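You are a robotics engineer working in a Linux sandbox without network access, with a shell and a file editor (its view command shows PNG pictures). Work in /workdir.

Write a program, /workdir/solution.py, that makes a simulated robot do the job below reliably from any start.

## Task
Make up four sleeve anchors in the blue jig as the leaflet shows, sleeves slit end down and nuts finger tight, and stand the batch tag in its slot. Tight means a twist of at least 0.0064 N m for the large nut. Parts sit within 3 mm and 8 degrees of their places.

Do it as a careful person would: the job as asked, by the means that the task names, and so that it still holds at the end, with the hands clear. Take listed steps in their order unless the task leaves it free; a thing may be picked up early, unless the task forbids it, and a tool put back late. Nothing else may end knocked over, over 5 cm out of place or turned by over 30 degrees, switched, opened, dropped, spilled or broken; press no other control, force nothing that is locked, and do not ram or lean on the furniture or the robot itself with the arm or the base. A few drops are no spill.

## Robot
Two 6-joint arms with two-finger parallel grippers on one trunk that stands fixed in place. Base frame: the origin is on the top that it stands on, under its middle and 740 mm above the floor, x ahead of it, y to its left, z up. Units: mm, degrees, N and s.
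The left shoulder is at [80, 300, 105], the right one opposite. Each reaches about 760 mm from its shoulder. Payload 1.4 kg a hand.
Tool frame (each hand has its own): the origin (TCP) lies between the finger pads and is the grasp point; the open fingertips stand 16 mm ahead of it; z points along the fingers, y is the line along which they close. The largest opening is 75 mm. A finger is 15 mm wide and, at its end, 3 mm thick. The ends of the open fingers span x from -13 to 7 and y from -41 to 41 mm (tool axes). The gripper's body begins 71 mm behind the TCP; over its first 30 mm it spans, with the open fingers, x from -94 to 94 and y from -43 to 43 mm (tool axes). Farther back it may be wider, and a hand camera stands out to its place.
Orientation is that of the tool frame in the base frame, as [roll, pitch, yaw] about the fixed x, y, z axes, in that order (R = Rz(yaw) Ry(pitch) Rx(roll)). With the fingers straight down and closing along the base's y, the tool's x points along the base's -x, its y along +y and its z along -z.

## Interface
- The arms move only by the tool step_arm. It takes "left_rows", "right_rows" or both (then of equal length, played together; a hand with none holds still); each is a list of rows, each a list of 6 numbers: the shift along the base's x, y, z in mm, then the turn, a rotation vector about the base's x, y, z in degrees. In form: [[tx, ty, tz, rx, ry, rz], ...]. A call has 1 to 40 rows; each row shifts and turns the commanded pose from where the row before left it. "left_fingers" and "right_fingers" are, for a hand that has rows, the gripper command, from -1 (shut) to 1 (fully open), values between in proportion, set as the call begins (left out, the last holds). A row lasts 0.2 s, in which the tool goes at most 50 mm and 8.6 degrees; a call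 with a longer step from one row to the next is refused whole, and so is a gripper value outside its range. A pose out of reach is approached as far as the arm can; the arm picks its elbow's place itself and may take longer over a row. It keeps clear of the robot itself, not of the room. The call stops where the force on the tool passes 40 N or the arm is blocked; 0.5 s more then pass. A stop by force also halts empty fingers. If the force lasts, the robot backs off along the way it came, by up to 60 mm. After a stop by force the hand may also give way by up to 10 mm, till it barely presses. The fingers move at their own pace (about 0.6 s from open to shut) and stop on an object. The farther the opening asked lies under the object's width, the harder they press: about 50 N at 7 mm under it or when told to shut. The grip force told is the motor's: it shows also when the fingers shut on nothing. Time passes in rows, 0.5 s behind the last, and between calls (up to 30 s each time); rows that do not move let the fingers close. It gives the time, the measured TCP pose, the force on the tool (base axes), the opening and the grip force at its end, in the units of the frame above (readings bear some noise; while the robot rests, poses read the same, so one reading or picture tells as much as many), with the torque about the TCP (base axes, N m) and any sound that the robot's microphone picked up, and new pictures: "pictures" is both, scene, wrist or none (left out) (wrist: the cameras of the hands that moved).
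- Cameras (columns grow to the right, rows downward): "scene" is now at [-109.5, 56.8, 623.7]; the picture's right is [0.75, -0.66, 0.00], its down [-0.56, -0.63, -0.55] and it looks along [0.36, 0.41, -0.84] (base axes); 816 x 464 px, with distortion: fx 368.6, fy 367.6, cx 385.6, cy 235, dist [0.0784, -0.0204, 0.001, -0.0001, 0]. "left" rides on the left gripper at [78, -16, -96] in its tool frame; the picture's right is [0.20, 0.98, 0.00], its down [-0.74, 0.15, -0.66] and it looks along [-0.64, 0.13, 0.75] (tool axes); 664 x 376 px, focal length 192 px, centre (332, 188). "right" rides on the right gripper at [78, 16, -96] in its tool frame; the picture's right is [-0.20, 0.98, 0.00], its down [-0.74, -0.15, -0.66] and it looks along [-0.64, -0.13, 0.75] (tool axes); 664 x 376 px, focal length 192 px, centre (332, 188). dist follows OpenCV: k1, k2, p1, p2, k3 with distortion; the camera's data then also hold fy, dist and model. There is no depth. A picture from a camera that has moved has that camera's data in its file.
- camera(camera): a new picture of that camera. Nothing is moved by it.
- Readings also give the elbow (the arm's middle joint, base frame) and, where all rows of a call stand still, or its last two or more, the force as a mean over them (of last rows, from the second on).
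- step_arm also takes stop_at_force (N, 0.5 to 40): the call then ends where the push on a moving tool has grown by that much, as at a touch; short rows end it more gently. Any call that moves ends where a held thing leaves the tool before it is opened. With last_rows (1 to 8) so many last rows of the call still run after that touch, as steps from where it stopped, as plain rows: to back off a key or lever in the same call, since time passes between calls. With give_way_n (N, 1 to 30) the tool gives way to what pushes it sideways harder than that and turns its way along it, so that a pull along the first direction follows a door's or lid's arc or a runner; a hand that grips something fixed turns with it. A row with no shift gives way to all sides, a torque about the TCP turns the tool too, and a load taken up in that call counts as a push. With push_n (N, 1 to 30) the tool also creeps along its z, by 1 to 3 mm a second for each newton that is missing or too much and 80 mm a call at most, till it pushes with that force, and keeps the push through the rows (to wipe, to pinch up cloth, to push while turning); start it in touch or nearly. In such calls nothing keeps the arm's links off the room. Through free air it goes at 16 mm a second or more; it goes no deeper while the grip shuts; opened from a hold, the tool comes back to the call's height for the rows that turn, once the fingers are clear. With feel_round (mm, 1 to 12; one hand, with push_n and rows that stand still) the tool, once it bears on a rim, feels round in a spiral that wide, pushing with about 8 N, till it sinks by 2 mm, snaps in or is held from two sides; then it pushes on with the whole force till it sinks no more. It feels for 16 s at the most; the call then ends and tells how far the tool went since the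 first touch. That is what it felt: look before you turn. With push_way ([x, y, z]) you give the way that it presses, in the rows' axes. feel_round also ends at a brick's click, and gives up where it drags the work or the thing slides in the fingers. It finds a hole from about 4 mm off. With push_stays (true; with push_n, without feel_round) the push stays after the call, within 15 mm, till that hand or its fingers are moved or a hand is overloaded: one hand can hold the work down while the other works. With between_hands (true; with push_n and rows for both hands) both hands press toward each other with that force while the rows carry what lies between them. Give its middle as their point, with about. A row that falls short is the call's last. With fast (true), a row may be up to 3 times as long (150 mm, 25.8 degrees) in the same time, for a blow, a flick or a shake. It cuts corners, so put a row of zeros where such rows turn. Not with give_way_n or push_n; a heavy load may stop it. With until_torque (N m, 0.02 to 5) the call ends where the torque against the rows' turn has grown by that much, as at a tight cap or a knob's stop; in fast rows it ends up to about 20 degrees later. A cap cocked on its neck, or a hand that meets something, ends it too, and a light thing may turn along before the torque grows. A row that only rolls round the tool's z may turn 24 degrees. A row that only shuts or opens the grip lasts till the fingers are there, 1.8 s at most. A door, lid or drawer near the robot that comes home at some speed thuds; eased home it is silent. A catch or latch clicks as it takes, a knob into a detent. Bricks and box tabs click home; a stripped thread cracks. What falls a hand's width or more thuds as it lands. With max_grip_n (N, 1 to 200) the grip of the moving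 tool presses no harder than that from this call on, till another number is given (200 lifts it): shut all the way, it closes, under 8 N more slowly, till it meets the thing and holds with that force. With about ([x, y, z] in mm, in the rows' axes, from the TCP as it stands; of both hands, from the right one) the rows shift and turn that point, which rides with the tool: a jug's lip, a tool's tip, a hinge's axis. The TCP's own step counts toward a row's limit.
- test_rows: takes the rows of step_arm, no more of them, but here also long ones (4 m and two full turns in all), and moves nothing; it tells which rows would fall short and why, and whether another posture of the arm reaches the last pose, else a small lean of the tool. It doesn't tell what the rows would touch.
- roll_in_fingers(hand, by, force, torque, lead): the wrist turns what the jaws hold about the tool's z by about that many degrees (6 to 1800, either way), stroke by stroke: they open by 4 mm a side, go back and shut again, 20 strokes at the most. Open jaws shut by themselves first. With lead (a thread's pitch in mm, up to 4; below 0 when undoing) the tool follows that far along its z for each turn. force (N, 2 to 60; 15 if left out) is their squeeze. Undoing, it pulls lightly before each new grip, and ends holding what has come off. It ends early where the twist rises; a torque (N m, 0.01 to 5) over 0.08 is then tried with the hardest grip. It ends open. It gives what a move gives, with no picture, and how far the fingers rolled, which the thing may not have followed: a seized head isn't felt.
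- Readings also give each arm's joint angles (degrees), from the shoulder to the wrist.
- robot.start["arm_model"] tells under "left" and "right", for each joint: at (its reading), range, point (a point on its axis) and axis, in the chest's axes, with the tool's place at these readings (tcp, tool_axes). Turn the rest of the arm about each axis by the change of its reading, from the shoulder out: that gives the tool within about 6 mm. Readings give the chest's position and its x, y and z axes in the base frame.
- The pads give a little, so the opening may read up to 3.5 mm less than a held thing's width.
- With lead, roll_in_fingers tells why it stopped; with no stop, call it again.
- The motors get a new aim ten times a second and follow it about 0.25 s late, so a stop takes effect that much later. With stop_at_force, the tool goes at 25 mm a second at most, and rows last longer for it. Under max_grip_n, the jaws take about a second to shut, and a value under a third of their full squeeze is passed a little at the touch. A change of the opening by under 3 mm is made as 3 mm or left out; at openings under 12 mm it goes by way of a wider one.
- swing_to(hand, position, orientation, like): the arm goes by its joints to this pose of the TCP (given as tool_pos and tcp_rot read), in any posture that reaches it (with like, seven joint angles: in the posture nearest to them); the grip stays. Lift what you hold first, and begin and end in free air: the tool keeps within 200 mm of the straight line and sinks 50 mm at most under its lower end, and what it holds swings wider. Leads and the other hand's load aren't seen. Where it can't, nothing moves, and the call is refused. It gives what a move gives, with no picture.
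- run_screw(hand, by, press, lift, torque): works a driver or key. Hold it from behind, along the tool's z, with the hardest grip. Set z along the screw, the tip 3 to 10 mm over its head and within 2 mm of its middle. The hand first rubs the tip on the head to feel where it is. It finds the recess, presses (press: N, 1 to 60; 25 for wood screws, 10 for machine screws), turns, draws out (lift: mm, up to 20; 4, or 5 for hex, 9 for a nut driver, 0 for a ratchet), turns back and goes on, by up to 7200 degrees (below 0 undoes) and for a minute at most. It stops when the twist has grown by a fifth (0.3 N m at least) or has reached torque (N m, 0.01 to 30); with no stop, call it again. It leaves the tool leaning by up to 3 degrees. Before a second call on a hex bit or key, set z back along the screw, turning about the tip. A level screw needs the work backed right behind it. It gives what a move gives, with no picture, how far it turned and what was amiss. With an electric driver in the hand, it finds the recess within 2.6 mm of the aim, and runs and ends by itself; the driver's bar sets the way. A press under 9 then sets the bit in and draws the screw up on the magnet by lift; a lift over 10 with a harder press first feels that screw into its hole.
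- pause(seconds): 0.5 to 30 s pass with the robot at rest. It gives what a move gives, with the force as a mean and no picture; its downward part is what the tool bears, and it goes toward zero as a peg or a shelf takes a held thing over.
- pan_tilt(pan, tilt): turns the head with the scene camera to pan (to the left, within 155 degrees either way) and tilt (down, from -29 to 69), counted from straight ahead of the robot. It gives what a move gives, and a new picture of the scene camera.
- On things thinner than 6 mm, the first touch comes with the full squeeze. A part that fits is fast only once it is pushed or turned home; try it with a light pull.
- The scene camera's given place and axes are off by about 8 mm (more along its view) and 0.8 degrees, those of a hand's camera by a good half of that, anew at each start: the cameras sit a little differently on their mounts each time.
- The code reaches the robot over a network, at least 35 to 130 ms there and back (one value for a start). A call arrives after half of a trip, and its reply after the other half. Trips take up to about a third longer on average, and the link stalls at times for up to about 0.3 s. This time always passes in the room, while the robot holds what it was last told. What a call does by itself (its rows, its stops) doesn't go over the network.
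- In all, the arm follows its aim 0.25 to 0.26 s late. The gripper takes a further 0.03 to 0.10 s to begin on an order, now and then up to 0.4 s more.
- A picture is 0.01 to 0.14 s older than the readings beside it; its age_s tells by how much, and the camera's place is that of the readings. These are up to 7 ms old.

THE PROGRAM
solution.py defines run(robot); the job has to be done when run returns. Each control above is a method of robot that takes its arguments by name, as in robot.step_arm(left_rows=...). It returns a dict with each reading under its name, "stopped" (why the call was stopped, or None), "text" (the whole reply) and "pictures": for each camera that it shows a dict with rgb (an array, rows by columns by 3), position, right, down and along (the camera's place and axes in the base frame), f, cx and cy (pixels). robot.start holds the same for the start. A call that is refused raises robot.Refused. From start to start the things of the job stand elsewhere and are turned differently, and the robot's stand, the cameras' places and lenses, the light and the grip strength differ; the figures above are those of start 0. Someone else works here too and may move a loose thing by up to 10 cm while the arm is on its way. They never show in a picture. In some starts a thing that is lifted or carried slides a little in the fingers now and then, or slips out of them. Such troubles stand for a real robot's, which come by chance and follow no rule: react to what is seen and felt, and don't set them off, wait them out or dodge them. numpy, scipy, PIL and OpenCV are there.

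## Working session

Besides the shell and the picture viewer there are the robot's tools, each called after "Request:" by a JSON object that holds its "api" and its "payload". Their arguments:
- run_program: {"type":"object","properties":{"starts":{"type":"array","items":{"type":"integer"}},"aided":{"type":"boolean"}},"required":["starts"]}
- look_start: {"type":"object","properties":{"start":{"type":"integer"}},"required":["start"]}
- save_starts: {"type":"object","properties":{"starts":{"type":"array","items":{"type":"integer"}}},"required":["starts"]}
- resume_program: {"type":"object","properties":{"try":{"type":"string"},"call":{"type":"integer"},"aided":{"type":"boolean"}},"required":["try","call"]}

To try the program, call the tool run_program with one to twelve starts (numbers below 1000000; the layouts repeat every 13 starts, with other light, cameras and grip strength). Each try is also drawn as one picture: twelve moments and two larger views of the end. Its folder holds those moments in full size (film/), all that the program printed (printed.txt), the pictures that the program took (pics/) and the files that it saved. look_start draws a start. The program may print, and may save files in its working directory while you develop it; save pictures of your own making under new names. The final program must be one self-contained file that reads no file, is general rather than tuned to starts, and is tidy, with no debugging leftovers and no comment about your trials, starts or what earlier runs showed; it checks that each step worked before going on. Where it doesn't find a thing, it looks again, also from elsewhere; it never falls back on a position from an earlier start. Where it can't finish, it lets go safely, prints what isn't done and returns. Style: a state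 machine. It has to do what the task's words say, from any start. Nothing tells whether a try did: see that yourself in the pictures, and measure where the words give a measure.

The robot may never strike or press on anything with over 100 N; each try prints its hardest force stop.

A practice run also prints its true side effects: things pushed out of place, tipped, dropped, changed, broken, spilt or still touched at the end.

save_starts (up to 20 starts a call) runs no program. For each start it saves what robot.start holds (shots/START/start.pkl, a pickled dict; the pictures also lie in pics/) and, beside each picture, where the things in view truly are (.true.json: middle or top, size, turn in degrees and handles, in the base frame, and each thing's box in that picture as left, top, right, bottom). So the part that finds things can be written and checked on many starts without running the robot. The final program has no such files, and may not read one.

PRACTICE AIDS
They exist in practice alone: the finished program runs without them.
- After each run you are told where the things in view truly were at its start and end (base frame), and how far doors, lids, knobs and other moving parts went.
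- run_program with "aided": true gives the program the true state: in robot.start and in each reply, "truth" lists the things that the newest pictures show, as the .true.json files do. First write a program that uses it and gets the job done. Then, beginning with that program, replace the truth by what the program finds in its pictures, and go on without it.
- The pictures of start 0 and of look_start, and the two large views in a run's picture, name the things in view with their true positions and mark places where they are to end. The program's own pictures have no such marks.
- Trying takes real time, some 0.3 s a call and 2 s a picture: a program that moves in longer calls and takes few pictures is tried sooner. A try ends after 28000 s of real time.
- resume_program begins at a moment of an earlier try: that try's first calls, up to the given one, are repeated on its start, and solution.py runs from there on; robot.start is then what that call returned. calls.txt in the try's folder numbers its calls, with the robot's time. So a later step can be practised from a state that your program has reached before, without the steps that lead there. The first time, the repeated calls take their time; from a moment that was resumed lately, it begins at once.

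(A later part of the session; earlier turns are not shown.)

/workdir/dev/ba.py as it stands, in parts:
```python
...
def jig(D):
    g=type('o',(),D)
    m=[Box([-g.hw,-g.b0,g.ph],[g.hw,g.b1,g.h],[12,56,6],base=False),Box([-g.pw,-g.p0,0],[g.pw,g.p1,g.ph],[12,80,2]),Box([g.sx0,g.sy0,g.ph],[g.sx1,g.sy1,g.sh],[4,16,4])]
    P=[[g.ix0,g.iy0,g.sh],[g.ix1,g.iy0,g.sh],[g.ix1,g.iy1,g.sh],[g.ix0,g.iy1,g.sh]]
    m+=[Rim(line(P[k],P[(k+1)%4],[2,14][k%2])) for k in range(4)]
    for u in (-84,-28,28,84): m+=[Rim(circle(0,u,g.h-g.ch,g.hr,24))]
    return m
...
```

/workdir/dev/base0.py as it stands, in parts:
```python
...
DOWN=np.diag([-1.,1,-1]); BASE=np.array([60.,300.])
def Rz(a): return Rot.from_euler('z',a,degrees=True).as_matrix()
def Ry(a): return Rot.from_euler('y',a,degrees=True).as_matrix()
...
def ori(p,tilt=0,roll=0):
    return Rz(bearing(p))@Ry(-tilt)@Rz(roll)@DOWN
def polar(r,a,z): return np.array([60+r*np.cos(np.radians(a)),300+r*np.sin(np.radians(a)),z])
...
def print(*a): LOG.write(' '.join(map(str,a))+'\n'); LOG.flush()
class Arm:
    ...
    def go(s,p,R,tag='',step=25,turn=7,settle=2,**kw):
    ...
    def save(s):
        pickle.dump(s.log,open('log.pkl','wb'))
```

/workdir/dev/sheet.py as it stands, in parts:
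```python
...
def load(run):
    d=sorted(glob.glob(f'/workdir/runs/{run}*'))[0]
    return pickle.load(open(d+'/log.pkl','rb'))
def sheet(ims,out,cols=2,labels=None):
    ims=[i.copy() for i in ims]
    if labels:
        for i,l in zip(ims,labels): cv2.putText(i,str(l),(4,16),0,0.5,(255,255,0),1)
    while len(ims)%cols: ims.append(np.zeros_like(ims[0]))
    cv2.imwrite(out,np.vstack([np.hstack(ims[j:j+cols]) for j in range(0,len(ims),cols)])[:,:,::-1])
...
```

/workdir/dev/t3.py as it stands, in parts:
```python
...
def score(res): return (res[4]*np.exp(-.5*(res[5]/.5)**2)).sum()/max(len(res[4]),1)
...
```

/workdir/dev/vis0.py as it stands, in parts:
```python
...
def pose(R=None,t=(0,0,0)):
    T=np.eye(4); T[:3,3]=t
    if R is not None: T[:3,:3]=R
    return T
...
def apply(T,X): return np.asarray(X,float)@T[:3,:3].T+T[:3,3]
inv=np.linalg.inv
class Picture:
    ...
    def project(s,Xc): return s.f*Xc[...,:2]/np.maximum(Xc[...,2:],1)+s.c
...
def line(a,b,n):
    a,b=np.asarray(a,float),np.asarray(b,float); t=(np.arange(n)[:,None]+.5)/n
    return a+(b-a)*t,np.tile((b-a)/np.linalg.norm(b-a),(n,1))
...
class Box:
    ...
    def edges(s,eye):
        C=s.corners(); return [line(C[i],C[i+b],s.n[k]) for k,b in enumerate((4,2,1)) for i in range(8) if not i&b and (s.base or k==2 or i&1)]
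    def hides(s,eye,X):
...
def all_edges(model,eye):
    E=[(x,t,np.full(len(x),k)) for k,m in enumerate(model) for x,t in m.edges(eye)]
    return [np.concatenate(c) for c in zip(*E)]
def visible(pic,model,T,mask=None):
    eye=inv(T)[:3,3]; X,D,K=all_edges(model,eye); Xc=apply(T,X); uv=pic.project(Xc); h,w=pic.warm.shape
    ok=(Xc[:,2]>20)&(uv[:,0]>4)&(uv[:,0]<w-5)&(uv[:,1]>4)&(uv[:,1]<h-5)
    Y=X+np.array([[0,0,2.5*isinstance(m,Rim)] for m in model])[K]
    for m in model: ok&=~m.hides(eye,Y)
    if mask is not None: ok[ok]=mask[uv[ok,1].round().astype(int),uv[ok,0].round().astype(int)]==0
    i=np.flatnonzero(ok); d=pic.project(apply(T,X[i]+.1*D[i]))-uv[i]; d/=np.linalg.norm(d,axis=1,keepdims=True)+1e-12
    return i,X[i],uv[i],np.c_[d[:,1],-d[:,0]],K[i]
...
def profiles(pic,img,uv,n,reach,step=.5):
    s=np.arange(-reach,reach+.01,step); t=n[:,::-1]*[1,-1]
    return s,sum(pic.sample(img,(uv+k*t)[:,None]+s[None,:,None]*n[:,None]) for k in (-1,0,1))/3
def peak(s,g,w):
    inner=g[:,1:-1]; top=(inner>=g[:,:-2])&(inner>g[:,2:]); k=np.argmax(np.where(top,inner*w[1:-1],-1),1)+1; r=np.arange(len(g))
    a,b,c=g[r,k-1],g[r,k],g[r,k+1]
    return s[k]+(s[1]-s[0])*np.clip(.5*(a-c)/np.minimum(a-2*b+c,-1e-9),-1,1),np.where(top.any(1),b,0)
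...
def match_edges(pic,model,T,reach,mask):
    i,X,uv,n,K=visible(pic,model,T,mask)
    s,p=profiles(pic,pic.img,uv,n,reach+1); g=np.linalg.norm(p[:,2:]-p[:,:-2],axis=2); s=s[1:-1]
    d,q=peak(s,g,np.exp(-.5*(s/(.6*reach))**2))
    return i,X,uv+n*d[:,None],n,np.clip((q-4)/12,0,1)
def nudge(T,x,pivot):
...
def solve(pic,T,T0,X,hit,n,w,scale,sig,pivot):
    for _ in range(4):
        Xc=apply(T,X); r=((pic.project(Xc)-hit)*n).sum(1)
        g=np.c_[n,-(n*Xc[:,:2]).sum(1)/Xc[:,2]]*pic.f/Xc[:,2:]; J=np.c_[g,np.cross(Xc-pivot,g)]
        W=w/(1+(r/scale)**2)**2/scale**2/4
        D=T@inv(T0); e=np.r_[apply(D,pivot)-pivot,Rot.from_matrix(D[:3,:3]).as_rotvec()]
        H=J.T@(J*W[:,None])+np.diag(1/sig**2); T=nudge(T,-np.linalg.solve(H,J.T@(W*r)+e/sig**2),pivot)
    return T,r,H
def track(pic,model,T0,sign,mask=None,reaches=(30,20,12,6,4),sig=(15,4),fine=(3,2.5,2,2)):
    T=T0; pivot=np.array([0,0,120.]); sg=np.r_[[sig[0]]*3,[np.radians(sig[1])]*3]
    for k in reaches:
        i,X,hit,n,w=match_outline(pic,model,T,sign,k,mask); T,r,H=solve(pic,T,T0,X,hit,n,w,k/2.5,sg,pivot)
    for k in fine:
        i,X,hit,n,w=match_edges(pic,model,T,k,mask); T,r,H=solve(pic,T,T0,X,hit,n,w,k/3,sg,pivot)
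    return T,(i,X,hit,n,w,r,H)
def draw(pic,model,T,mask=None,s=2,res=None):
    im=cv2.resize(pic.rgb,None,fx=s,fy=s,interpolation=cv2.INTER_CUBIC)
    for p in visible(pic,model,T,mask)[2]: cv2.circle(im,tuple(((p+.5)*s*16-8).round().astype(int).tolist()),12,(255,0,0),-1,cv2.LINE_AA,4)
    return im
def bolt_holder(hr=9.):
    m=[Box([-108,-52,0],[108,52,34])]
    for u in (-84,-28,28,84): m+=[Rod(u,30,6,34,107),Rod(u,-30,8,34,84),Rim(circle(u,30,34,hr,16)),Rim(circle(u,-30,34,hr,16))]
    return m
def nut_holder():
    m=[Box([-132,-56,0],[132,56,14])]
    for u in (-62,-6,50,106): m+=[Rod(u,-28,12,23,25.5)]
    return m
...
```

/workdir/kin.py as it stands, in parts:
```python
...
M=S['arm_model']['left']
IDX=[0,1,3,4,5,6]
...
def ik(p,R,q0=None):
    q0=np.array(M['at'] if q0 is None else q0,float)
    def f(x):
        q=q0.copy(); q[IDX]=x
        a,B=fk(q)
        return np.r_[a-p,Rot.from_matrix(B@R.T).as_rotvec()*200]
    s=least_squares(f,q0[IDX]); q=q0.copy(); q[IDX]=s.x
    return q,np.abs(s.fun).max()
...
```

View /workdir/tmp/a.png

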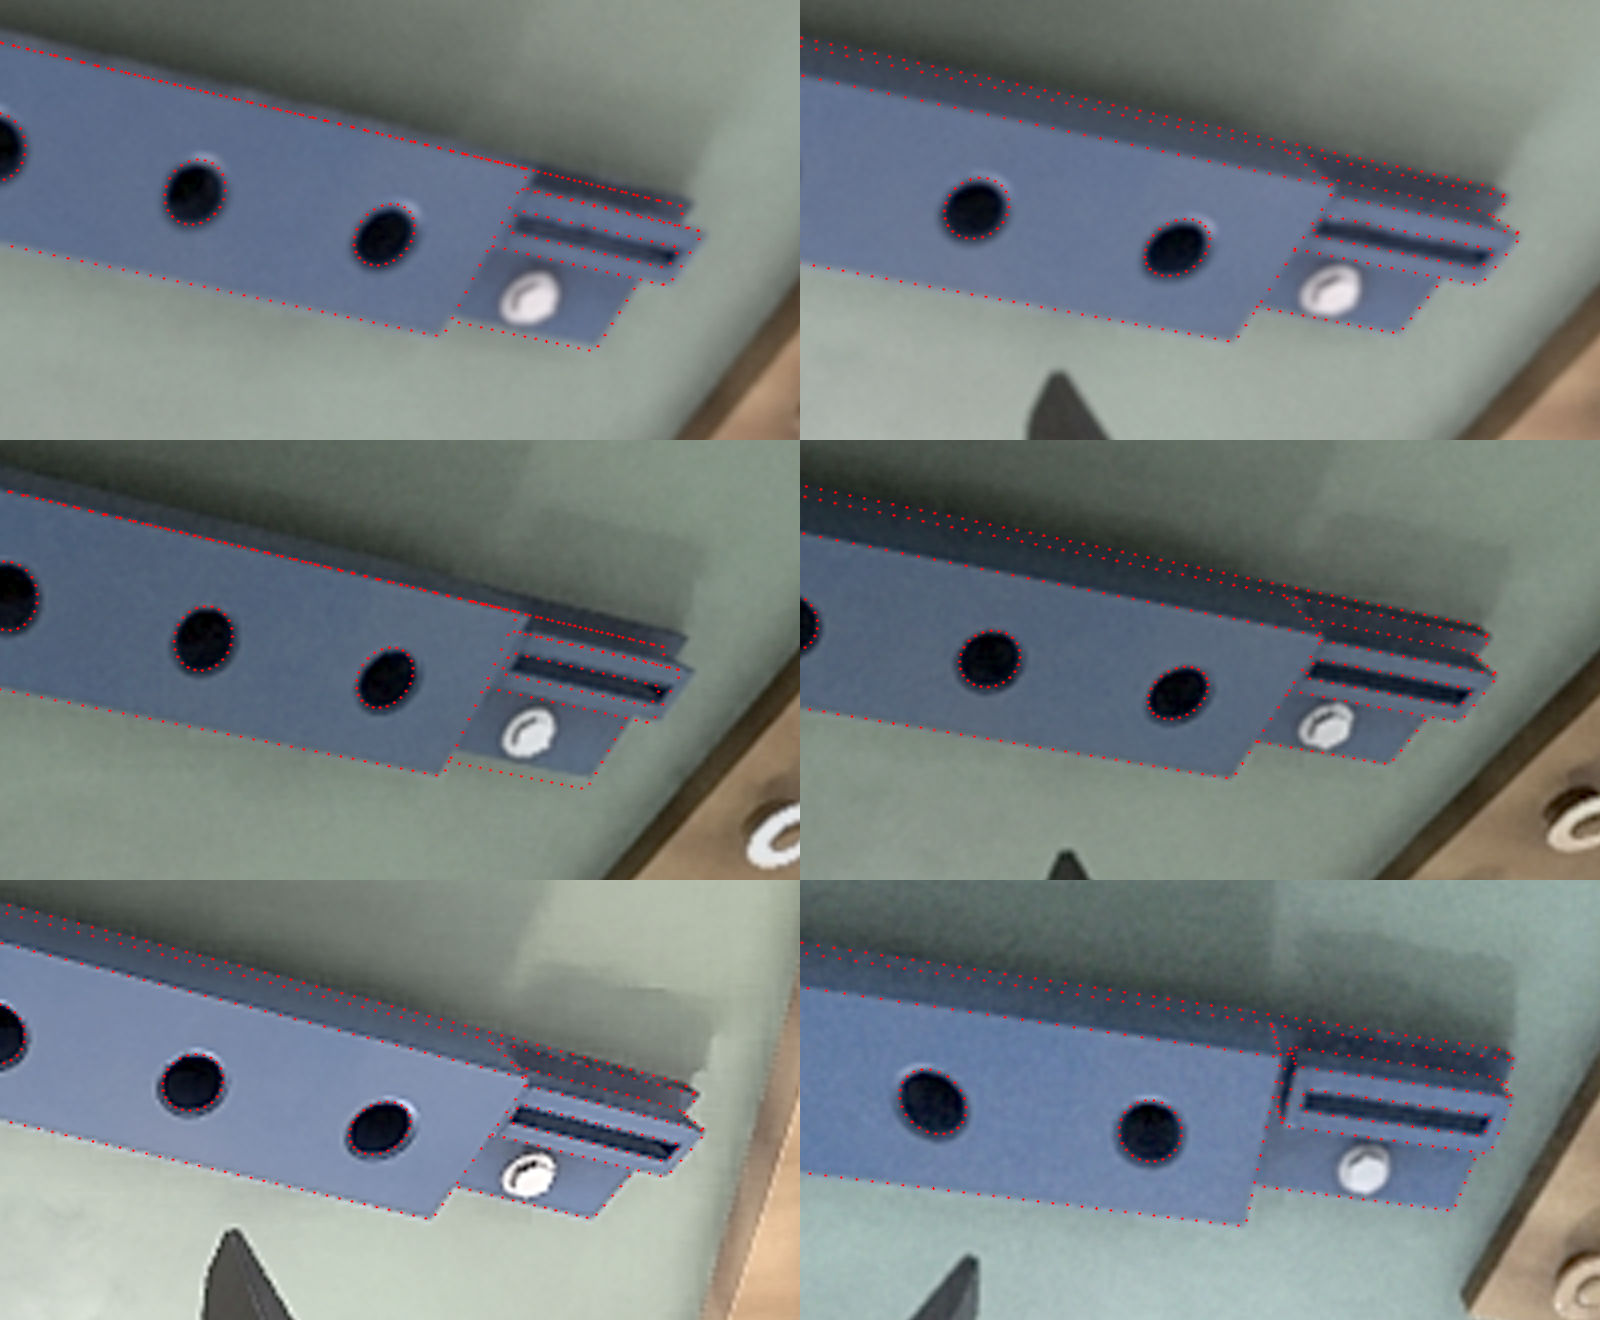

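```bash
cd /workdir; python3 - <<'EOF'
s=open('dev/vis0.py').read()
s=s.replace("return [line(C[i],C[i+b],s.n[k]) for k,b in enumerate((4,2,1)) for i in range(8) if not i&b and (s.base or k==2 or i&1)]","return [line(C[i],C[i+b],s.n[k]) for k,b in enumerate((4,2)) for i in range(8) if not i&b and (s.lo[2]==0 or i&1)]")
s=s.replace("""    d,q=peak(s,g,np.exp(-.5*(s/(.6*reach))**2))
    return i,X,uv+n*d[:,None],n,np.clip((q-4)/12,0,1)""","""    foot=X[:,2]==0; w=np.ones(len(X))
    if foot.any():
        p=profiles(pic,pic.warm,uv[foot],n[foot],reach+1)[1]; g[foot]=60*abs(p[:,2:]-p[:,:-2])
        top=X[foot]+[[0,0,model[k].hi[2]] for k in K[foot]]; w[foot]=.5*(abs(((pic.project(apply(T,top))-uv[foot])*n[foot]).sum(1))>4)
    d,q=peak(s,g,np.exp(-.5*(s/(.6*reach))**2))
    return i,X,uv+n*d[:,None],n,w*np.clip((q-4)/12,0,1)""")
open('dev/vis0.py','w').write(s)
s=open('dev/ba.py').read()
s=s.replace("m=[Box([-g.hw,-g.b0,g.ph],[g.hw,g.b1,g.h],[12,56,6],base=False),Box([-g.pw,-g.p0,0],[g.pw,g.p1,g.ph],[12,80,2]),","m=[Box([-g.hw,-g.b0,0],[g.hw,g.b1,g.h],[12,56,6]),Box([-g.pw,-g.p0,0],[g.pw,-g.b0+1,g.ph],[12,6,2]),Box([-g.pw,g.b1-1,0],[g.pw,g.p1,g.ph],[12,18,2]),")
open('dev/ba.py','w').write(s)
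EOF
python3 dev/t3.py
cat > dev/t4.py <<'EOF'
import sys; sys.path[:0]=['dev','.']
from t3 import *; import kin
ALL=pickle.load(open('tmp/obs.pkl','rb'))
def six(x): return pose(Rot.from_rotvec(np.radians(x[3:])).as_matrix(),x[:3])
pv=np.array([0,0,120.]); PLAY=np.diag(np.r_[[.5]*3,np.radians([.2]*3)]**2)
def predict(A,o,x):
    q=o['q'].copy(); q[kin.IDX]+=x[6:12]; T=pose(None,[60,300,0])@six(x[:6])@pose(None,[-60,-300,0])@pose(*kin.fk(q)[::-1])
    C=T@pose(None,x[12:15])@A['mount']@six(np.r_[0,0,0,x[15:18]])
    TO={'jig':A['TJ']@six([x[18],x[19],0,0,0,x[20]]),'bh':A['TB']@six([x[21],x[22],0,0,0,x[23]]),'nh':A['TN']@six([x[24],x[25],0,0,0,x[26]])}[o['name']]
    return inv(C)@TO
def err(A,o,x):
    D=predict(A,o,x)@inv(o['T']); return np.r_[apply(D,pv)-pv,Rot.from_matrix(D[:3,:3]).as_rotvec()]
def fit(A):
    obs=[o for o in A['obs'] if o['score']>.35 and o['n']>150]
    for o in obs: o['W']=np.linalg.cholesky(inv(inv(o['H'])*4+PLAY)).T
    def res(x): return np.r_[np.concatenate([o['W']@err(A,o,x) for o in obs]),x/np.r_[[10]*3,[2]*3,[3]*6,[5]*3,[.4]*3,30,30,10,.4,.4,.3,.4,.4,.3]]
    A['x']=least_squares(res,A.get('x',np.zeros(27)),loss='cauchy',max_nfev=15).x
if __name__=='__main__':
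  P=[];TS=[]
  for st,A in ALL.items():
    L=load(f'007_start{st}'); A['mount']=inv(A['obs'][0]['tool'])@A['obs'][0]['cam']
    for o in A['obs']: o['q']=kin.ik(o['tool'][:3,3],o['tool'][:3,:3],o['q'])[0]
    for it in range(2):
        fit(A)
        for o in A['obs']:
            pic=Picture(L[o['k']]['pictures']['left']); model,sg={'jig':(MJ,-1),'bh':(bolt_holder(),1),'nh':(nut_holder(),1)}[o['name']]
            o['T'],res=track(pic,model,predict(A,o,A['x']),sg,mask,reaches=(),sig=(3,1),fine=(4,3,2,2,1.5)); o['H']=res[6]; o['score']=score(res)
    fit(A); x=A['x']; Rm=A['mount'][:3,:3]
    E=np.array([np.r_[Rm@e[:3],Rm@np.degrees(e[3:])] for e in [err(A,o,x) for o in A['obs']]])
    print(st,'base',x[:6],'joints',x[6:12],'mount',x[12:18],'jig',(A['TJ']@six([x[18],x[19],0,0,0,x[20]]))[:2,3],round(np.degrees(np.arctan2(A['TJ'][1,0],A['TJ'][0,0]))+x[20],2)); print('   mad',np.round(np.median(abs(E),0)*1.48,2).tolist())
    if st in(0,):
        for o,e in zip(A['obs'],E): print('   ',o['k'],o['name'],e,round(o['score'],2),o['q'][kin.IDX])
  pickle.dump(ALL,open('tmp/obs2.pkl','wb'))
EOF
time python3 dev/t4.py
```

```text
0 jig [215.  321.6] -0.2811431884765625
[55. 57. 56. 57. 57. 57. 57. 72. 55. 55. 55. 56. 56. 49. 56. 58. 55. 53. 52. 51. 55. 49. 55. 60. 57. 60. 65. 52. 60.]
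3 jig [212.9 300.6] -0.0909576416015625
[63. 62. 62. 62. 63. 63. 65. 72. 66. 68. 70. 65. 69. 65. 65. 74. 61. 57. 59. 65. 59. 56. 51. 64. 62. 60. 67. 64. 74.]
6 jig [213.6 207.8] 3.3651540279388428
[66. 64. 65. 65. 65. 66. 59. 61. 68. 64. 67. 70. 64. 69. 66. 82. 64. 52. 54. 55. 54. 52. 54. 90. 95. 84. 85. 53. 92.]
9 jig [215.3 321.2] -2.1902923583984375
[67. 68. 69. 68. 69. 70. 73. 80. 70. 72. 74. 66. 74. 69. 68. 77. 67. 66. 65. 66. 68. 66. 76. 67. 66. 79. 84. 70. 68.]
11 jig [210. 301.] 1.0840977430343628
[63. 64. 62. 63. 64. 63. 66. 82. 65. 66. 69. 67. 67. 70. 66. 75. 63. 64. 61. 64. 59. 61. 70. 63. 65. 67. 54. 63. 66.]
0 base [13.1  1.4 -6.5  0.  -1.4  0. ] joints [-0.1  1.1  0.6  1.9 -0.9  0.1] mount [-2.2 -2.8  0.5 -0.5 -0.6 -0.1] jig [214.2 311.2] -0.0
   mad [0.3, 0.58, 0.37, 0.13, 0.1, 0.15]
    2 jig [-0.1 -0.6  0.2 -0.  -0.  -0. ] 0.55 [  0.   -6.9 103.8  86.4  89.7  -0. ]
    3 jig [ 0.  -0.4  0.1  0.1 -0.  -0. ] 0.56 [  0.1  -7.1 103.8  86.4  89.8   0. ]
    4 jig [-0.2  0.   0.1  0.1 -0.  -0. ] 0.56 [  0.2  -7.3 103.9  86.4  89.8   0.1]
    5 jig [-0.1 -0.6  0.3 -0.1 -0.  -0. ] 0.57 [ -0.2  -7.3 103.9  86.4  89.7  -0.3]
    6 jig [ 0.  -0.3  0.3 -0.  -0.1 -0.1] 0.56 [ -0.1  -7.3 103.8  86.4  89.8  -0.3]
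    7 jig [ 0.  -0.5  0.3 -0.1 -0.1 -0. ] 0.56 [ -0.2  -7.3 103.9  86.4  89.8  -0.3]
    9 jig [-0.1  0.2 -0.   0.2  0.  -0.3] 0.57 [  9.7 -14.4 109.1  85.3  89.9 -39.7]
    10 jig [ 0.2  0.4  0.7 -0.1 -0.   0.1] 0.71 [ -9.4 -14.4 109.   85.3  90.2  40. ]
    11 jig [-0.1 -0.1 -0.4 -0.3 -0.   0.1] 0.55 [-20.1 -14.3 113.3  81.2  90.2  -0. ]
    12 jig [-0.5  0.7 -0.2  0.4  0.3 -0.2] 0.55 [ 20.1 -15.1 113.7  81.   89.7   0.4]
    13 jig [ 0.1 -0.2 -0.2 -0.   0.1  0. ] 0.55 [  0.2 -15.  123.   71.8  90.1  -0.3]
    14 jig [ 0.1  0.7  0.1  0.1 -0.2  0.2] 0.56 [ -5.8 -15.5 123.4  72.   90.2  23.8]
    15 jig [ 0.2  0.8 -0.1  0.2  0.  -0.2] 0.56 [  6.  -15.6 123.5  72.1  90.  -23.5]
    16 jig [ 0.1  0.3 -0.3  0.   0.   0.1] 0.49 [  0.3  -6.5 109.9  76.4  90.1  -0.5]
    17 jig [-0.3 -0.4 -0.1 -0.1  0.1  0. ] 0.55 [  0.2 -16.6 117.3  79.1  90.1  -0.4]
    18 jig [-0.4 -0.   0.1 -0.2  0.4 -0. ] 0.57 [  0.1 -19.2 105.4  79.7  90.1  -0.1]
    19 jig [-0.1 -0.4  0.2 -0.1 -0.3  0.1] 0.54 [ -0.2  -5.9 105.6  87.2  90.   -0.2]
    21 bh [ 0.3 -0.7 -0.5 -0.3  0.  -0.1] 0.53 [49.7 -8.8 95.1 74.  89.9  0.3]
    22 bh [-0.4  0.2 -0.6 -0.1  0.  -0. ] 0.52 [50.  16.  78.1 85.8 89.8 -0. ]
    23 bh [ 0.1 -0.2  0.8 -0.1 -0.  -0.2] 0.51 [64.9  7.8 88.4 84.2 89.8  0.1]
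    24 bh [ 0.1 -0.2 -0.7  0.1  0.1  0.3] 0.55 [36.5 14.5 79.7 85.4 90.2 25.9]
    25 bh [ 0.4  0.2 -0.2 -0.1  0.1 -0.3] 0.49 [ 54.3  19.   74.8  85.9  89.9 -35.2]
    26 bh [-0.6 -0.7  0.1  0.1  0.2  0.3] 0.55 [50.2 15.4 72.3 72.9 90.1 -0.1]
    29 nh [ 0.9  0.1  0.5  0.1 -0.3  0.2] 0.6 [-64.8  11.   84.4  84.5  90.3   0.1]
    30 nh [ 0.3  0.3  0.1  0.1 -0.2  0. ] 0.57 [-64.9  15.1  90.2  74.   90.3  -0.1]
    31 nh [ 0.4  0.5  0.4  0.  -0.3 -0. ] 0.59 [-79.6  14.4  92.2  73.9  90.3  34.6]
    32 nh [ 1.4  0.7  0.8  0.1 -0.5 -0.1] 0.65 [-55.3  14.1  92.6  73.6  90.  -35. ]
    33 nh [-0.9 -1.2  0.3 -0.4  0.4 -0. ] 0.52 [-59.6  29.5  70.3  79.9  90.1  -0.5]
    34 nh [-0.2  0.1 -0.   0.1 -0.   0.2] 0.6 [-69.7  -2.4 103.4  59.2  89.9  -0.2]
3 base [-11.8  -0.6  -0.6  -0.1  -1.2  -0.2] joints [ 0.5  1.5 -0.1 -3.3  1.6  0.5] mount [ 10.1  -1.8 -12.8  -0.5  -0.   -0. ] jig [214.1 310.2] -0.09
   mad [1.08, 0.41, 0.29, 0.17, 0.47, 0.15]
6 base [-3.2 -2.8 -0.6  0.  -1.1 -0.2] joints [ 0.5  1.   0.6 -1.9  1.5 -2.2] mount [  2.5   2.4 -13.1  -0.3  -0.1  -0.1] jig [214.6 210.7] 0.17
   mad [0.29, 0.37, 0.38, 0.12, 0.15, 0.13]
9 base [ 1.5  4.8 -2.1  0.2 -1.   0.2] joints [-0.4  1.4  0.3 -0.5 -2.7  0.9] mount [  4.9   1.4 -12.6  -0.1  -0.1  -0.2] jig [214.3 310.9] -0.19
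   mad [0.28, 0.47, 0.29, 0.08, 0.18, 0.12]
11 base [ 2.7 -1.6 -2.4 -0.1 -1.3 -0.1] joints [ 0.3  1.4  0.4 -0.4  1.4 -0.5] mount [-2.2  2.4 -5.2 -0.1 -0.  -0. ] jig [214.5 310.6] 0.01
   mad [0.22, 0.4, 0.28, 0.08, 0.24, 0.11]
real	0m28.494s
user	0m28.416s
sys	0m0.264s
```

```bash
cd /workdir; python3 - <<'EOF'
import sys; sys.path.insert(0,'dev')
from sheet import *
L=load('007_start9')
print([L[k]['left_gripper_width'] for k in range(2,8)])
def z(k,x=150,y=130,w=380,h=200,s=4):
    im=cv2.resize(L[k]['pictures']['left']['rgb'][y:y+h,x:x+w],None,fx=s,fy=s,interpolation=cv2.INTER_CUBIC); return np.clip((im/255.)**.55*255,0,255).astype(np.uint8)
sheet([z(2),z(5)],'tmp/a.png',1)
EOF
```

```text
[75.0, 60.1, 45.0, 30.0, 15.0, 0.0]
```

View /workdir/tmp/a.png

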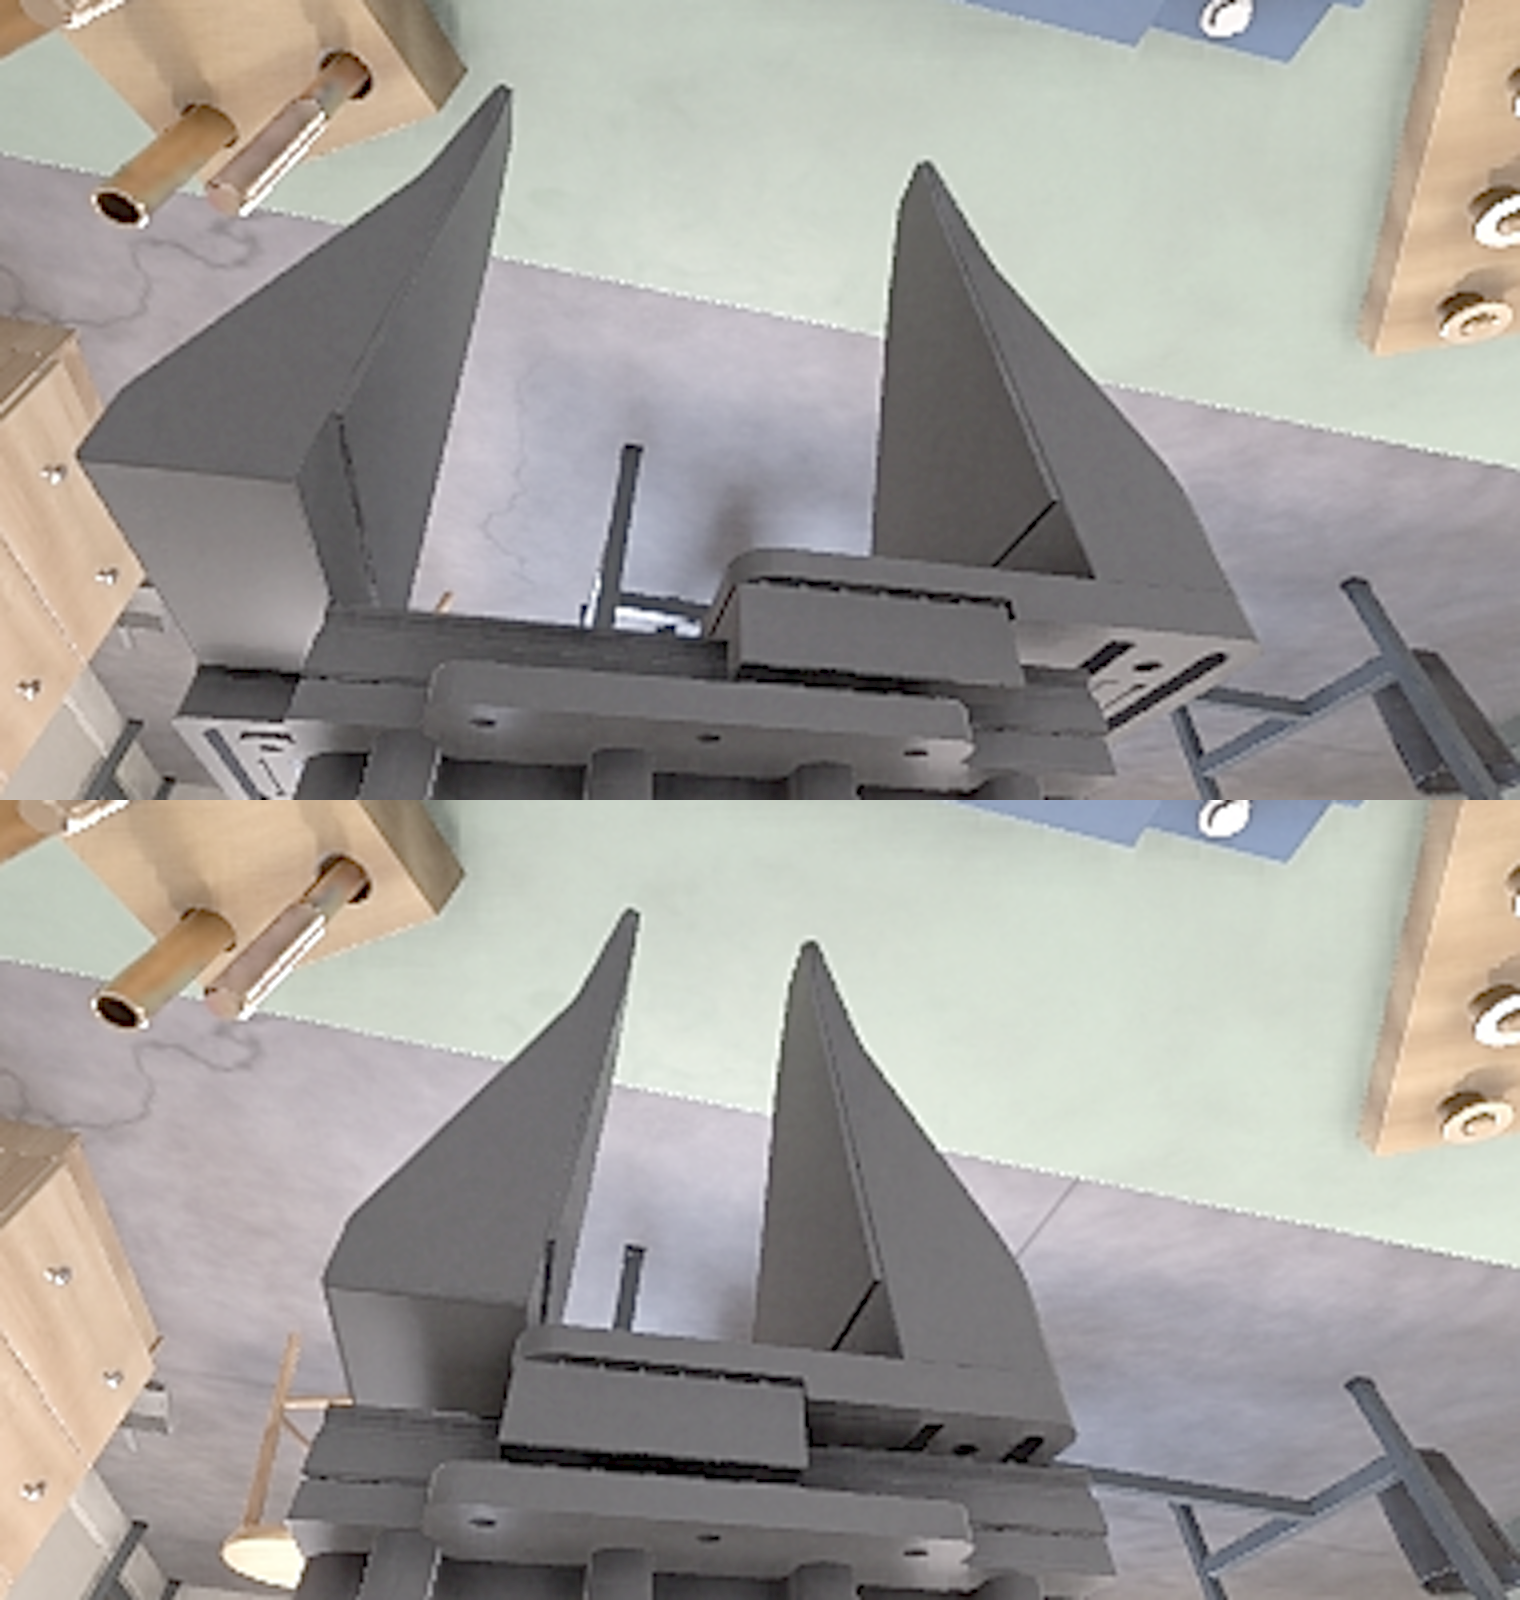

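```bash
cd /workdir; cat > dev/t6.py <<'EOF'
import sys; sys.path[:0]=['dev','.']
from t3 import *
ALL=pickle.load(open('tmp/obs2.pkl','rb')); A=ALL[9]; M=A['mount'].copy(); print(np.round(M,4).tolist()); M[:3,3]+=[4.9,1.4,0]
def ray(u,v): d=M[:3,:3]@np.array([(150+(u+.5)/4-332)/192.4,(130+(v+.5)/4-188)/192.4,1]); return d/np.linalg.norm(d)
def tri(a,b,s):
    A=0;B=0
    for d,w in ((ray(*a),37.5),(ray(b[0],b[1]-800),15)): P=np.eye(3)-np.outer(d,d); A=A+P; B=B+P@(M[:3,3]-[0,s*w,0])
    return np.linalg.solve(A,B)
for n,a,b,s in [('tip',(928,162),(812,942),1),('kink',(997,268),(862,1045),1),('upper',(1183,487),(1022,1265),1),('padtop',(1055,500),(878,1280),1),('base',(1258,638),(1076,1428),1),('tipL',(504,86),(632,910),-1),('kinkL',(415,178),(578,1000),-1),('upperL',(122,388),(346,1222),-1),('cornerL',(78,455),(323,1280),-1),('padtopL',(338,412),(551,1240),-1)]: print(n,tri(a,b,s))
M[2,3]-=8
for uv in [(920,163),(900,205),(885,335),(873,550),(930,165),(1055,500),(1000,565)]:
    d=ray(*uv); print(uv,M[:3,3]+d*(37.5-M[1,3])/d[1])
EOF
python3 dev/t6.py
```

```text
[[0.2041, -0.7379, -0.6433, 77.973], [0.979, 0.1547, 0.1331, -15.8397], [0.0013, -0.6569, 0.754, -95.7503], [0.0, 0.0, 0.0, 1.0]]
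tip [ 7.4  2.  21.4]
kink [ 8.7  7.2 -7.2]
upper [  6.4  24.3 -42.1]
padtop [  7.    4.3 -46.8]
base [  5.1  25.4 -60.6]
tipL [ 7.1 -1.2 22.2]
kinkL [ 10.8  -6.4 -10. ]
upperL [  6.4 -25.4 -46.5]
cornerL [  6.5 -25.  -54. ]
padtopL [  7.5  -3.6 -46.8]
(920, 163) [ 7.8 37.5 12.2]
(900, 205) [-2.7 37.5 12.5]
(885, 335) [-19.9  37.5  -6.1]
(873, 550) [-40.8  37.5 -38.2]
(930, 165) [10.5 37.5  7.9]
(1055, 500) [ 12.8  37.5 -58.5]
(1000, 565) [ -1.7  37.5 -59.1]
```

```bash
cd /workdir; cat > dev/t7.py <<'EOF'
import sys; sys.path[:0]=['dev','.']
from t3 import *
ALL=pickle.load(open('tmp/obs2.pkl','rb')); M0=ALL[9]['mount']
def six(x): return pose(Rot.from_rotvec(np.radians(x[3:])).as_matrix(),x[:3])
def fingers(D,w):
    g=type('o',(),D); E=[]
    for s in (1,-1):
        P=lambda x,y,z:[x,s*(w/2+y),z]
        E+=[line(P(g.xn,g.t0,g.zt),P(g.xk,g.tk,g.zk),10),line(P(g.xk,g.tk,g.zk),P(g.xe,g.te,-38),12),line(P(g.xn,.4,g.zt),P(g.xn,g.t0-.4,g.zt),2)]
        if s>0 or w>42: E+=[line(P(g.xf,g.e,g.zt-1),P(g.xg,g.e2,-25),16)]
        if s>0 and w>20: E+=[line(P(g.xn-2,g.e,g.zt),P(g.xf+1,g.e,g.zt),3)]
    return [Rim(e) for e in E]
D=dict(xn=7,zt=16,t0=2.5,xk=7,tk=7,zk=-10,xe=7,te=23,xf=-2,xg=-36,e=0,e2=0)
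free=['t0','xk','tk','zk','xe','te','xf','xg','e','e2']
sts=list(ALL); data=[]
for j,st in enumerate(sts):
    L=load(f'007_start{st}')
    for k in range(2,6): data.append((j,Picture(L[k]['pictures']['left']),L[k]['left_gripper_width']))
X=np.zeros((5,6))
def T_of(x): return inv(pose(None,x[:3])@M0@six(np.r_[0,0,0,x[3:]]))
def match(pic,model,T,reach):
    i,Xp,uv,n,K=visible(pic,model,T); s,p=profiles(pic,np.log(pic.img.mean(2)+30),uv,n,reach+1); g=abs(p[:,2:]-p[:,:-2]); s=s[1:-1]
    d,q=peak(s,g,np.exp(-.5*(s/reach)**2))
    if reach<3:
        s,p=profiles(pic,pic.img,uv+n*d[:,None],n,2.5); g=np.linalg.norm(p[:,2:]-p[:,:-2],axis=2); d=d+peak(s[1:-1],g,s[1:-1]*0+1)[0]
    return i,uv+n*d[:,None],n,np.clip(q/.15,0,1)
for reach in (14,10,6,4,3,2,2):
    MM=[match(p,fingers(D,w),T_of(X[j]),reach) for j,p,w in data]
    fr=free if reach<8 else []
    def res(v):
        DD={**D,**dict(zip(fr,v[30:]))}; out=[]
        for (j,p,w),(i,hit,n,q) in zip(data,MM): out.append(q*((p.project(apply(T_of(v[6*j:6*j+6]),all_edges(fingers(DD,w),None)[0][i]))-hit)*n).sum(1)/(reach/4))
        return np.r_[np.concatenate(out),(v[:30].reshape(5,6)/[8,8,8,.2,.2,.2]).ravel()]
    s=least_squares(res,np.r_[X.ravel(),[D[k] for k in fr]],loss='cauchy',max_nfev=8); X=s.x[:30].reshape(5,6); D.update(zip(fr,s.x[30:]))
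print({k:round(float(v),2) for k,v in D.items()},np.median(abs(s.fun))*.5); np.set_printoptions(precision=2)
for j,st in enumerate(sts): print(st,X[j],ALL[st]['x'][12:18])
sheet([draw(p,fingers(D,w),T_of(X[j]),None,4)[540:1100,750:1950] for j,p,w in [data[0],data[14],data[9]]],'tmp/a.png',1)
EOF
python3 dev/t7.py
```

```text
{'xn': 7.0, 'zt': 16.0, 't0': 2.78, 'xk': 6.96, 'tk': 7.6, 'zk': -10.91, 'xe': 7.41, 'te': 18.55, 'xf': -6.01, 'xg': -41.32, 'e': 0.01, 'e2': 1.64} 0.08413915902112692
0 [-1.82 -3.09  7.9  -0.11 -0.64  0.07] [-2.17 -2.78  0.48 -0.48 -0.65 -0.13]
3 [ 9.09 -1.22 -7.55 -0.08 -0.02  0.28] [ 10.13  -1.84 -12.84  -0.5   -0.03  -0.01]
6 [ 3.37  0.39 -7.65  0.02  0.24 -0.09] [  2.49   2.37 -13.08  -0.27  -0.07  -0.07]
9 [ 4.71  1.25 -6.8   0.14 -0.06 -0.13] [  4.87   1.37 -12.61  -0.05  -0.14  -0.2 ]
11 [-2.66  2.74  0.34  0.3  -0.1   0.32] [-2.24  2.43 -5.19 -0.07 -0.03 -0.05]
```

View /workdir/tmp/a.png

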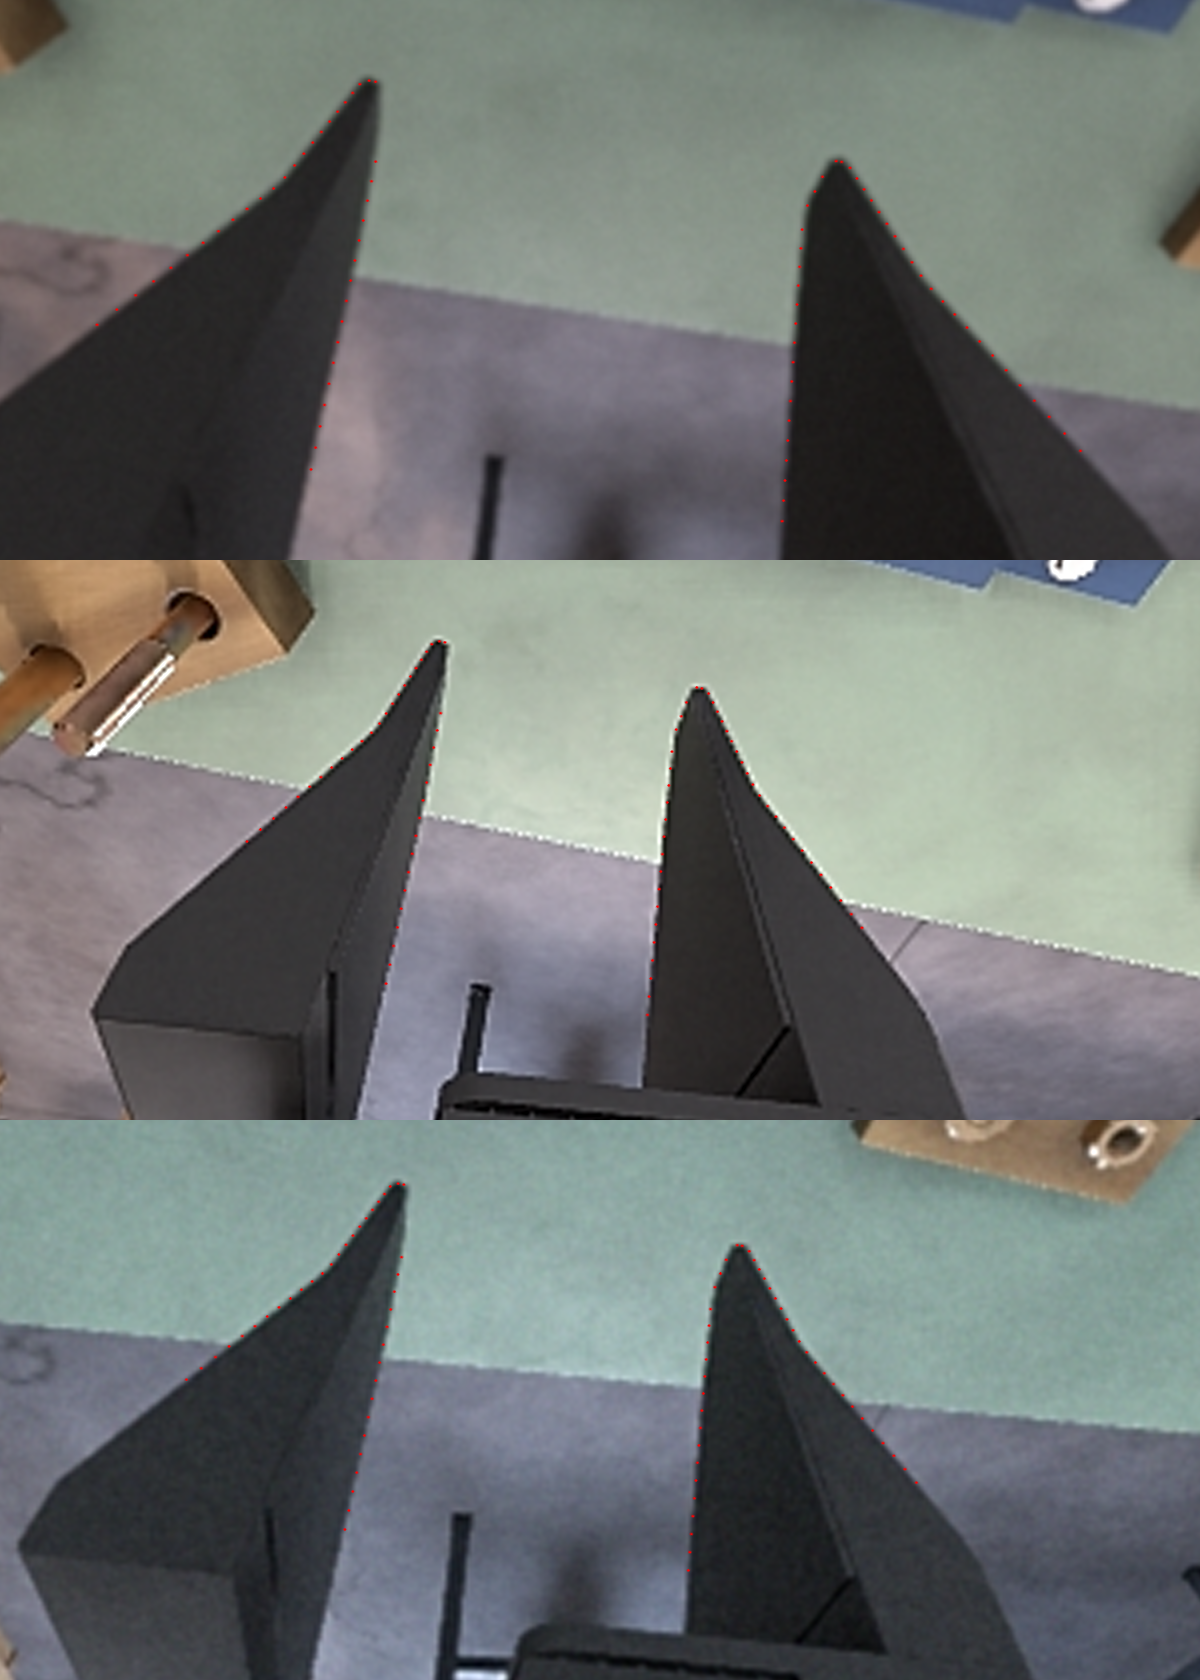

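```bash
cd /workdir; cat > dev/e4.py <<'EOF'
def run(robot):
    A=Arm(robot)
    p=polar(220,0,140); A.go(p,ori(p))
    def ok(p,R):
        w=np.degrees(Rot.from_matrix(R@A.cR.T).as_rotvec())
        t=robot.test_rows(left_rows=[[*map(float,p-A.cp),*map(float,w)]])['text']
        return '.' if 'every row' in t else ('B' if 'body' in t or 'itself' in t else ('4' if 'joint 4' in t else '?'))
    for r in (154,176):
      for tilt in (0,12,20,28):
        for yaw in (0,35,60,-35,-60):
            if tilt==0 and yaw: continue
            R=Rz(yaw)@Ry(-tilt)@DOWN
            print(r,tilt,yaw,''.join(ok(polar(r,0,z),R) for z in range(50,215,15)))
    A.save()
EOF
cat dev/base0.py dev/e4.py > solution.py; python3 - <<'EOF'
import sys; sys.path[:0]=['.']
from kin import *
for z in (75,115,140):
  for tilt in (0,12,20,28,35):
    out=[]
    for yaw in (0,45,90,110):
        R=Rot.from_euler('z',yaw,degrees=True).as_matrix()@Rot.from_euler('y',-tilt,degrees=True).as_matrix()@DOWN; best=0; q=None
        for r in range(300,700,10):
            q,e=ik(np.array([60+r,300,z]),R,q)
            if e<0.5 and all(M['range'][i][0]<=q[i]<=M['range'][i][1] for i in IDX): best=r
            else: break
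        out.append(best)
    print(z,tilt,out)
EOF
```

```text
75 0 [430, 440, 470, 490]
75 12 [490, 490, 470, 450]
75 20 [530, 520, 470, 430]
75 28 [560, 540, 460, 0]
75 35 [600, 560, 450, 0]
115 0 [390, 400, 430, 450]
115 12 [470, 460, 430, 410]
115 20 [510, 490, 430, 370]
115 28 [550, 520, 420, 0]
115 35 [580, 540, 400, 0]
140 0 [360, 370, 400, 410]
140 12 [450, 440, 390, 360]
140 20 [490, 470, 390, 0]
140 28 [530, 510, 370, 0]
140 35 [570, 530, 340, 0]
```

Request:
{"api": "run_program", "payload": {"starts": [4], "aided": true}}

```text
start 4: the program ran to its end; ended at 46 s after 353 calls; force stops 0; side effects: none; picture: runs/008_start4/film.png
truly, at the start (base frame, mm): long anchor bolt middle [317.0, -90.0, 58.0], turned 81.0 degrees; long slit sleeve middle [308.0, -149.0, 46.0], turned 91.0 degrees; large washer middle [293.0, 465.0, 24.0], turned 89.0 degrees; long anchor bolt middle [262.0, -81.0, 58.0], turned 81.0 degrees; long slit sleeve middle [252.0, -140.0, 46.0], turned 56.0 degrees; large washer middle [237.0, 467.0, 24.0], turned 89.0 degrees; long anchor bolt middle [207.0, -71.0, 58.0], turned 81.0 degrees; long slit sleeve middle [197.0, -131.0, 46.0], turned 116.0 degrees; large washer middle [181.0, 468.0, 24.0], turned 89.0 degrees; long anchor bolt middle [152.0, -62.0, 58.0], turned 81.0 degrees; long slit sleeve middle [142.0, -122.0, 46.0], turned 81.0 degrees; large washer middle [125.0, 469.0, 24.0], turned 89.0 degrees; batch tag middle [68.0, 499.0, 42.0], turned 89.0 degrees; large nut middle [294.0, 521.0, 19.0], turned 89.0 degrees; large nut middle [238.0, 523.0, 19.0], turned 102.0 degrees; large nut middle [182.0, 524.0, 19.0], turned 115.0 degrees
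truly, at the end (base frame, mm): long anchor bolt middle [317.0, -90.0, 58.0], turned 81.0 degrees; long slit sleeve middle [308.0, -149.0, 46.0], turned 91.0 degrees; large washer middle [293.0, 465.0, 24.0], turned 89.0 degrees; long anchor bolt middle [262.0, -81.0, 58.0], turned 81.0 degrees; long slit sleeve middle [252.0, -140.0, 46.0], turned 56.0 degrees; long anchor bolt middle [207.0, -71.0, 58.0], turned 81.0 degrees; long slit sleeve middle [197.0, -131.0, 46.0], turned 116.0 degrees; long anchor bolt middle [152.0, -62.0, 58.0], turned 81.0 degrees; long slit sleeve middle [142.0, -122.0, 46.0], turned 81.0 degrees; large washer middle [125.0, 469.0, 24.0], turned 89.0 degrees; batch tag middle [68.0, 499.0, 42.0], turned 89.0 degrees; large nut middle [294.0, 521.0, 19.0], turned 89.0 degrees; large nut middle [126.0, 525.0, 19.0], turned 128.0 degrees; nut and washer holder middle [188.0, 496.0, 14.0], turned 89.0 degrees; drilled bolt holder middle [230.0, -106.0, 17.0], turned 81.0 degrees; red box middle [165.0, -430.0, 21.0], turned -176.0 degrees
```

```bash
cd /workdir; echo "z: 50,65,80,95,110,125,140,155,170,185,200"; cat runs/008*/dev.txt
```

```text
z: 50,65,80,95,110,125,140,155,170,185,200
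       t=2.0 cmd [280. 300. 140.] err [ 1.5 -2.7  1.1] rot [-0.1  0.1  0.1] q [  0.5  -1.3 102.3  79.1  89.9   0.5] F [ 3.3 -0.3  0.7] w 75.0  
154 0 0 .........44
154 12 0 BB.........
154 12 35 ..........4
154 12 60 .........44
154 12 -35 ..........4
154 12 -60 .........44
154 20 0 BBBB.......
154 20 35 ...........
154 20 60 ..........4
154 20 -35 ...........
154 20 -60 ..........4
154 28 0 BBBBB......
154 28 35 ...........
154 28 60 ..........4
154 28 -35 BB.........
154 28 -60 ..........4
176 0 0 .........44
176 12 0 B..........
176 12 35 ...........
176 12 60 ..........4
176 12 -35 ...........
176 12 -60 ..........4
176 20 0 BBB........
176 20 35 ...........
176 20 60 ..........4
176 20 -35 ...........
176 20 -60 ..........4
176 28 0 BBBB.......
176 28 35 ...........
176 28 60 ...........
176 28 -35 ...........
176 28 -60 ...........
```

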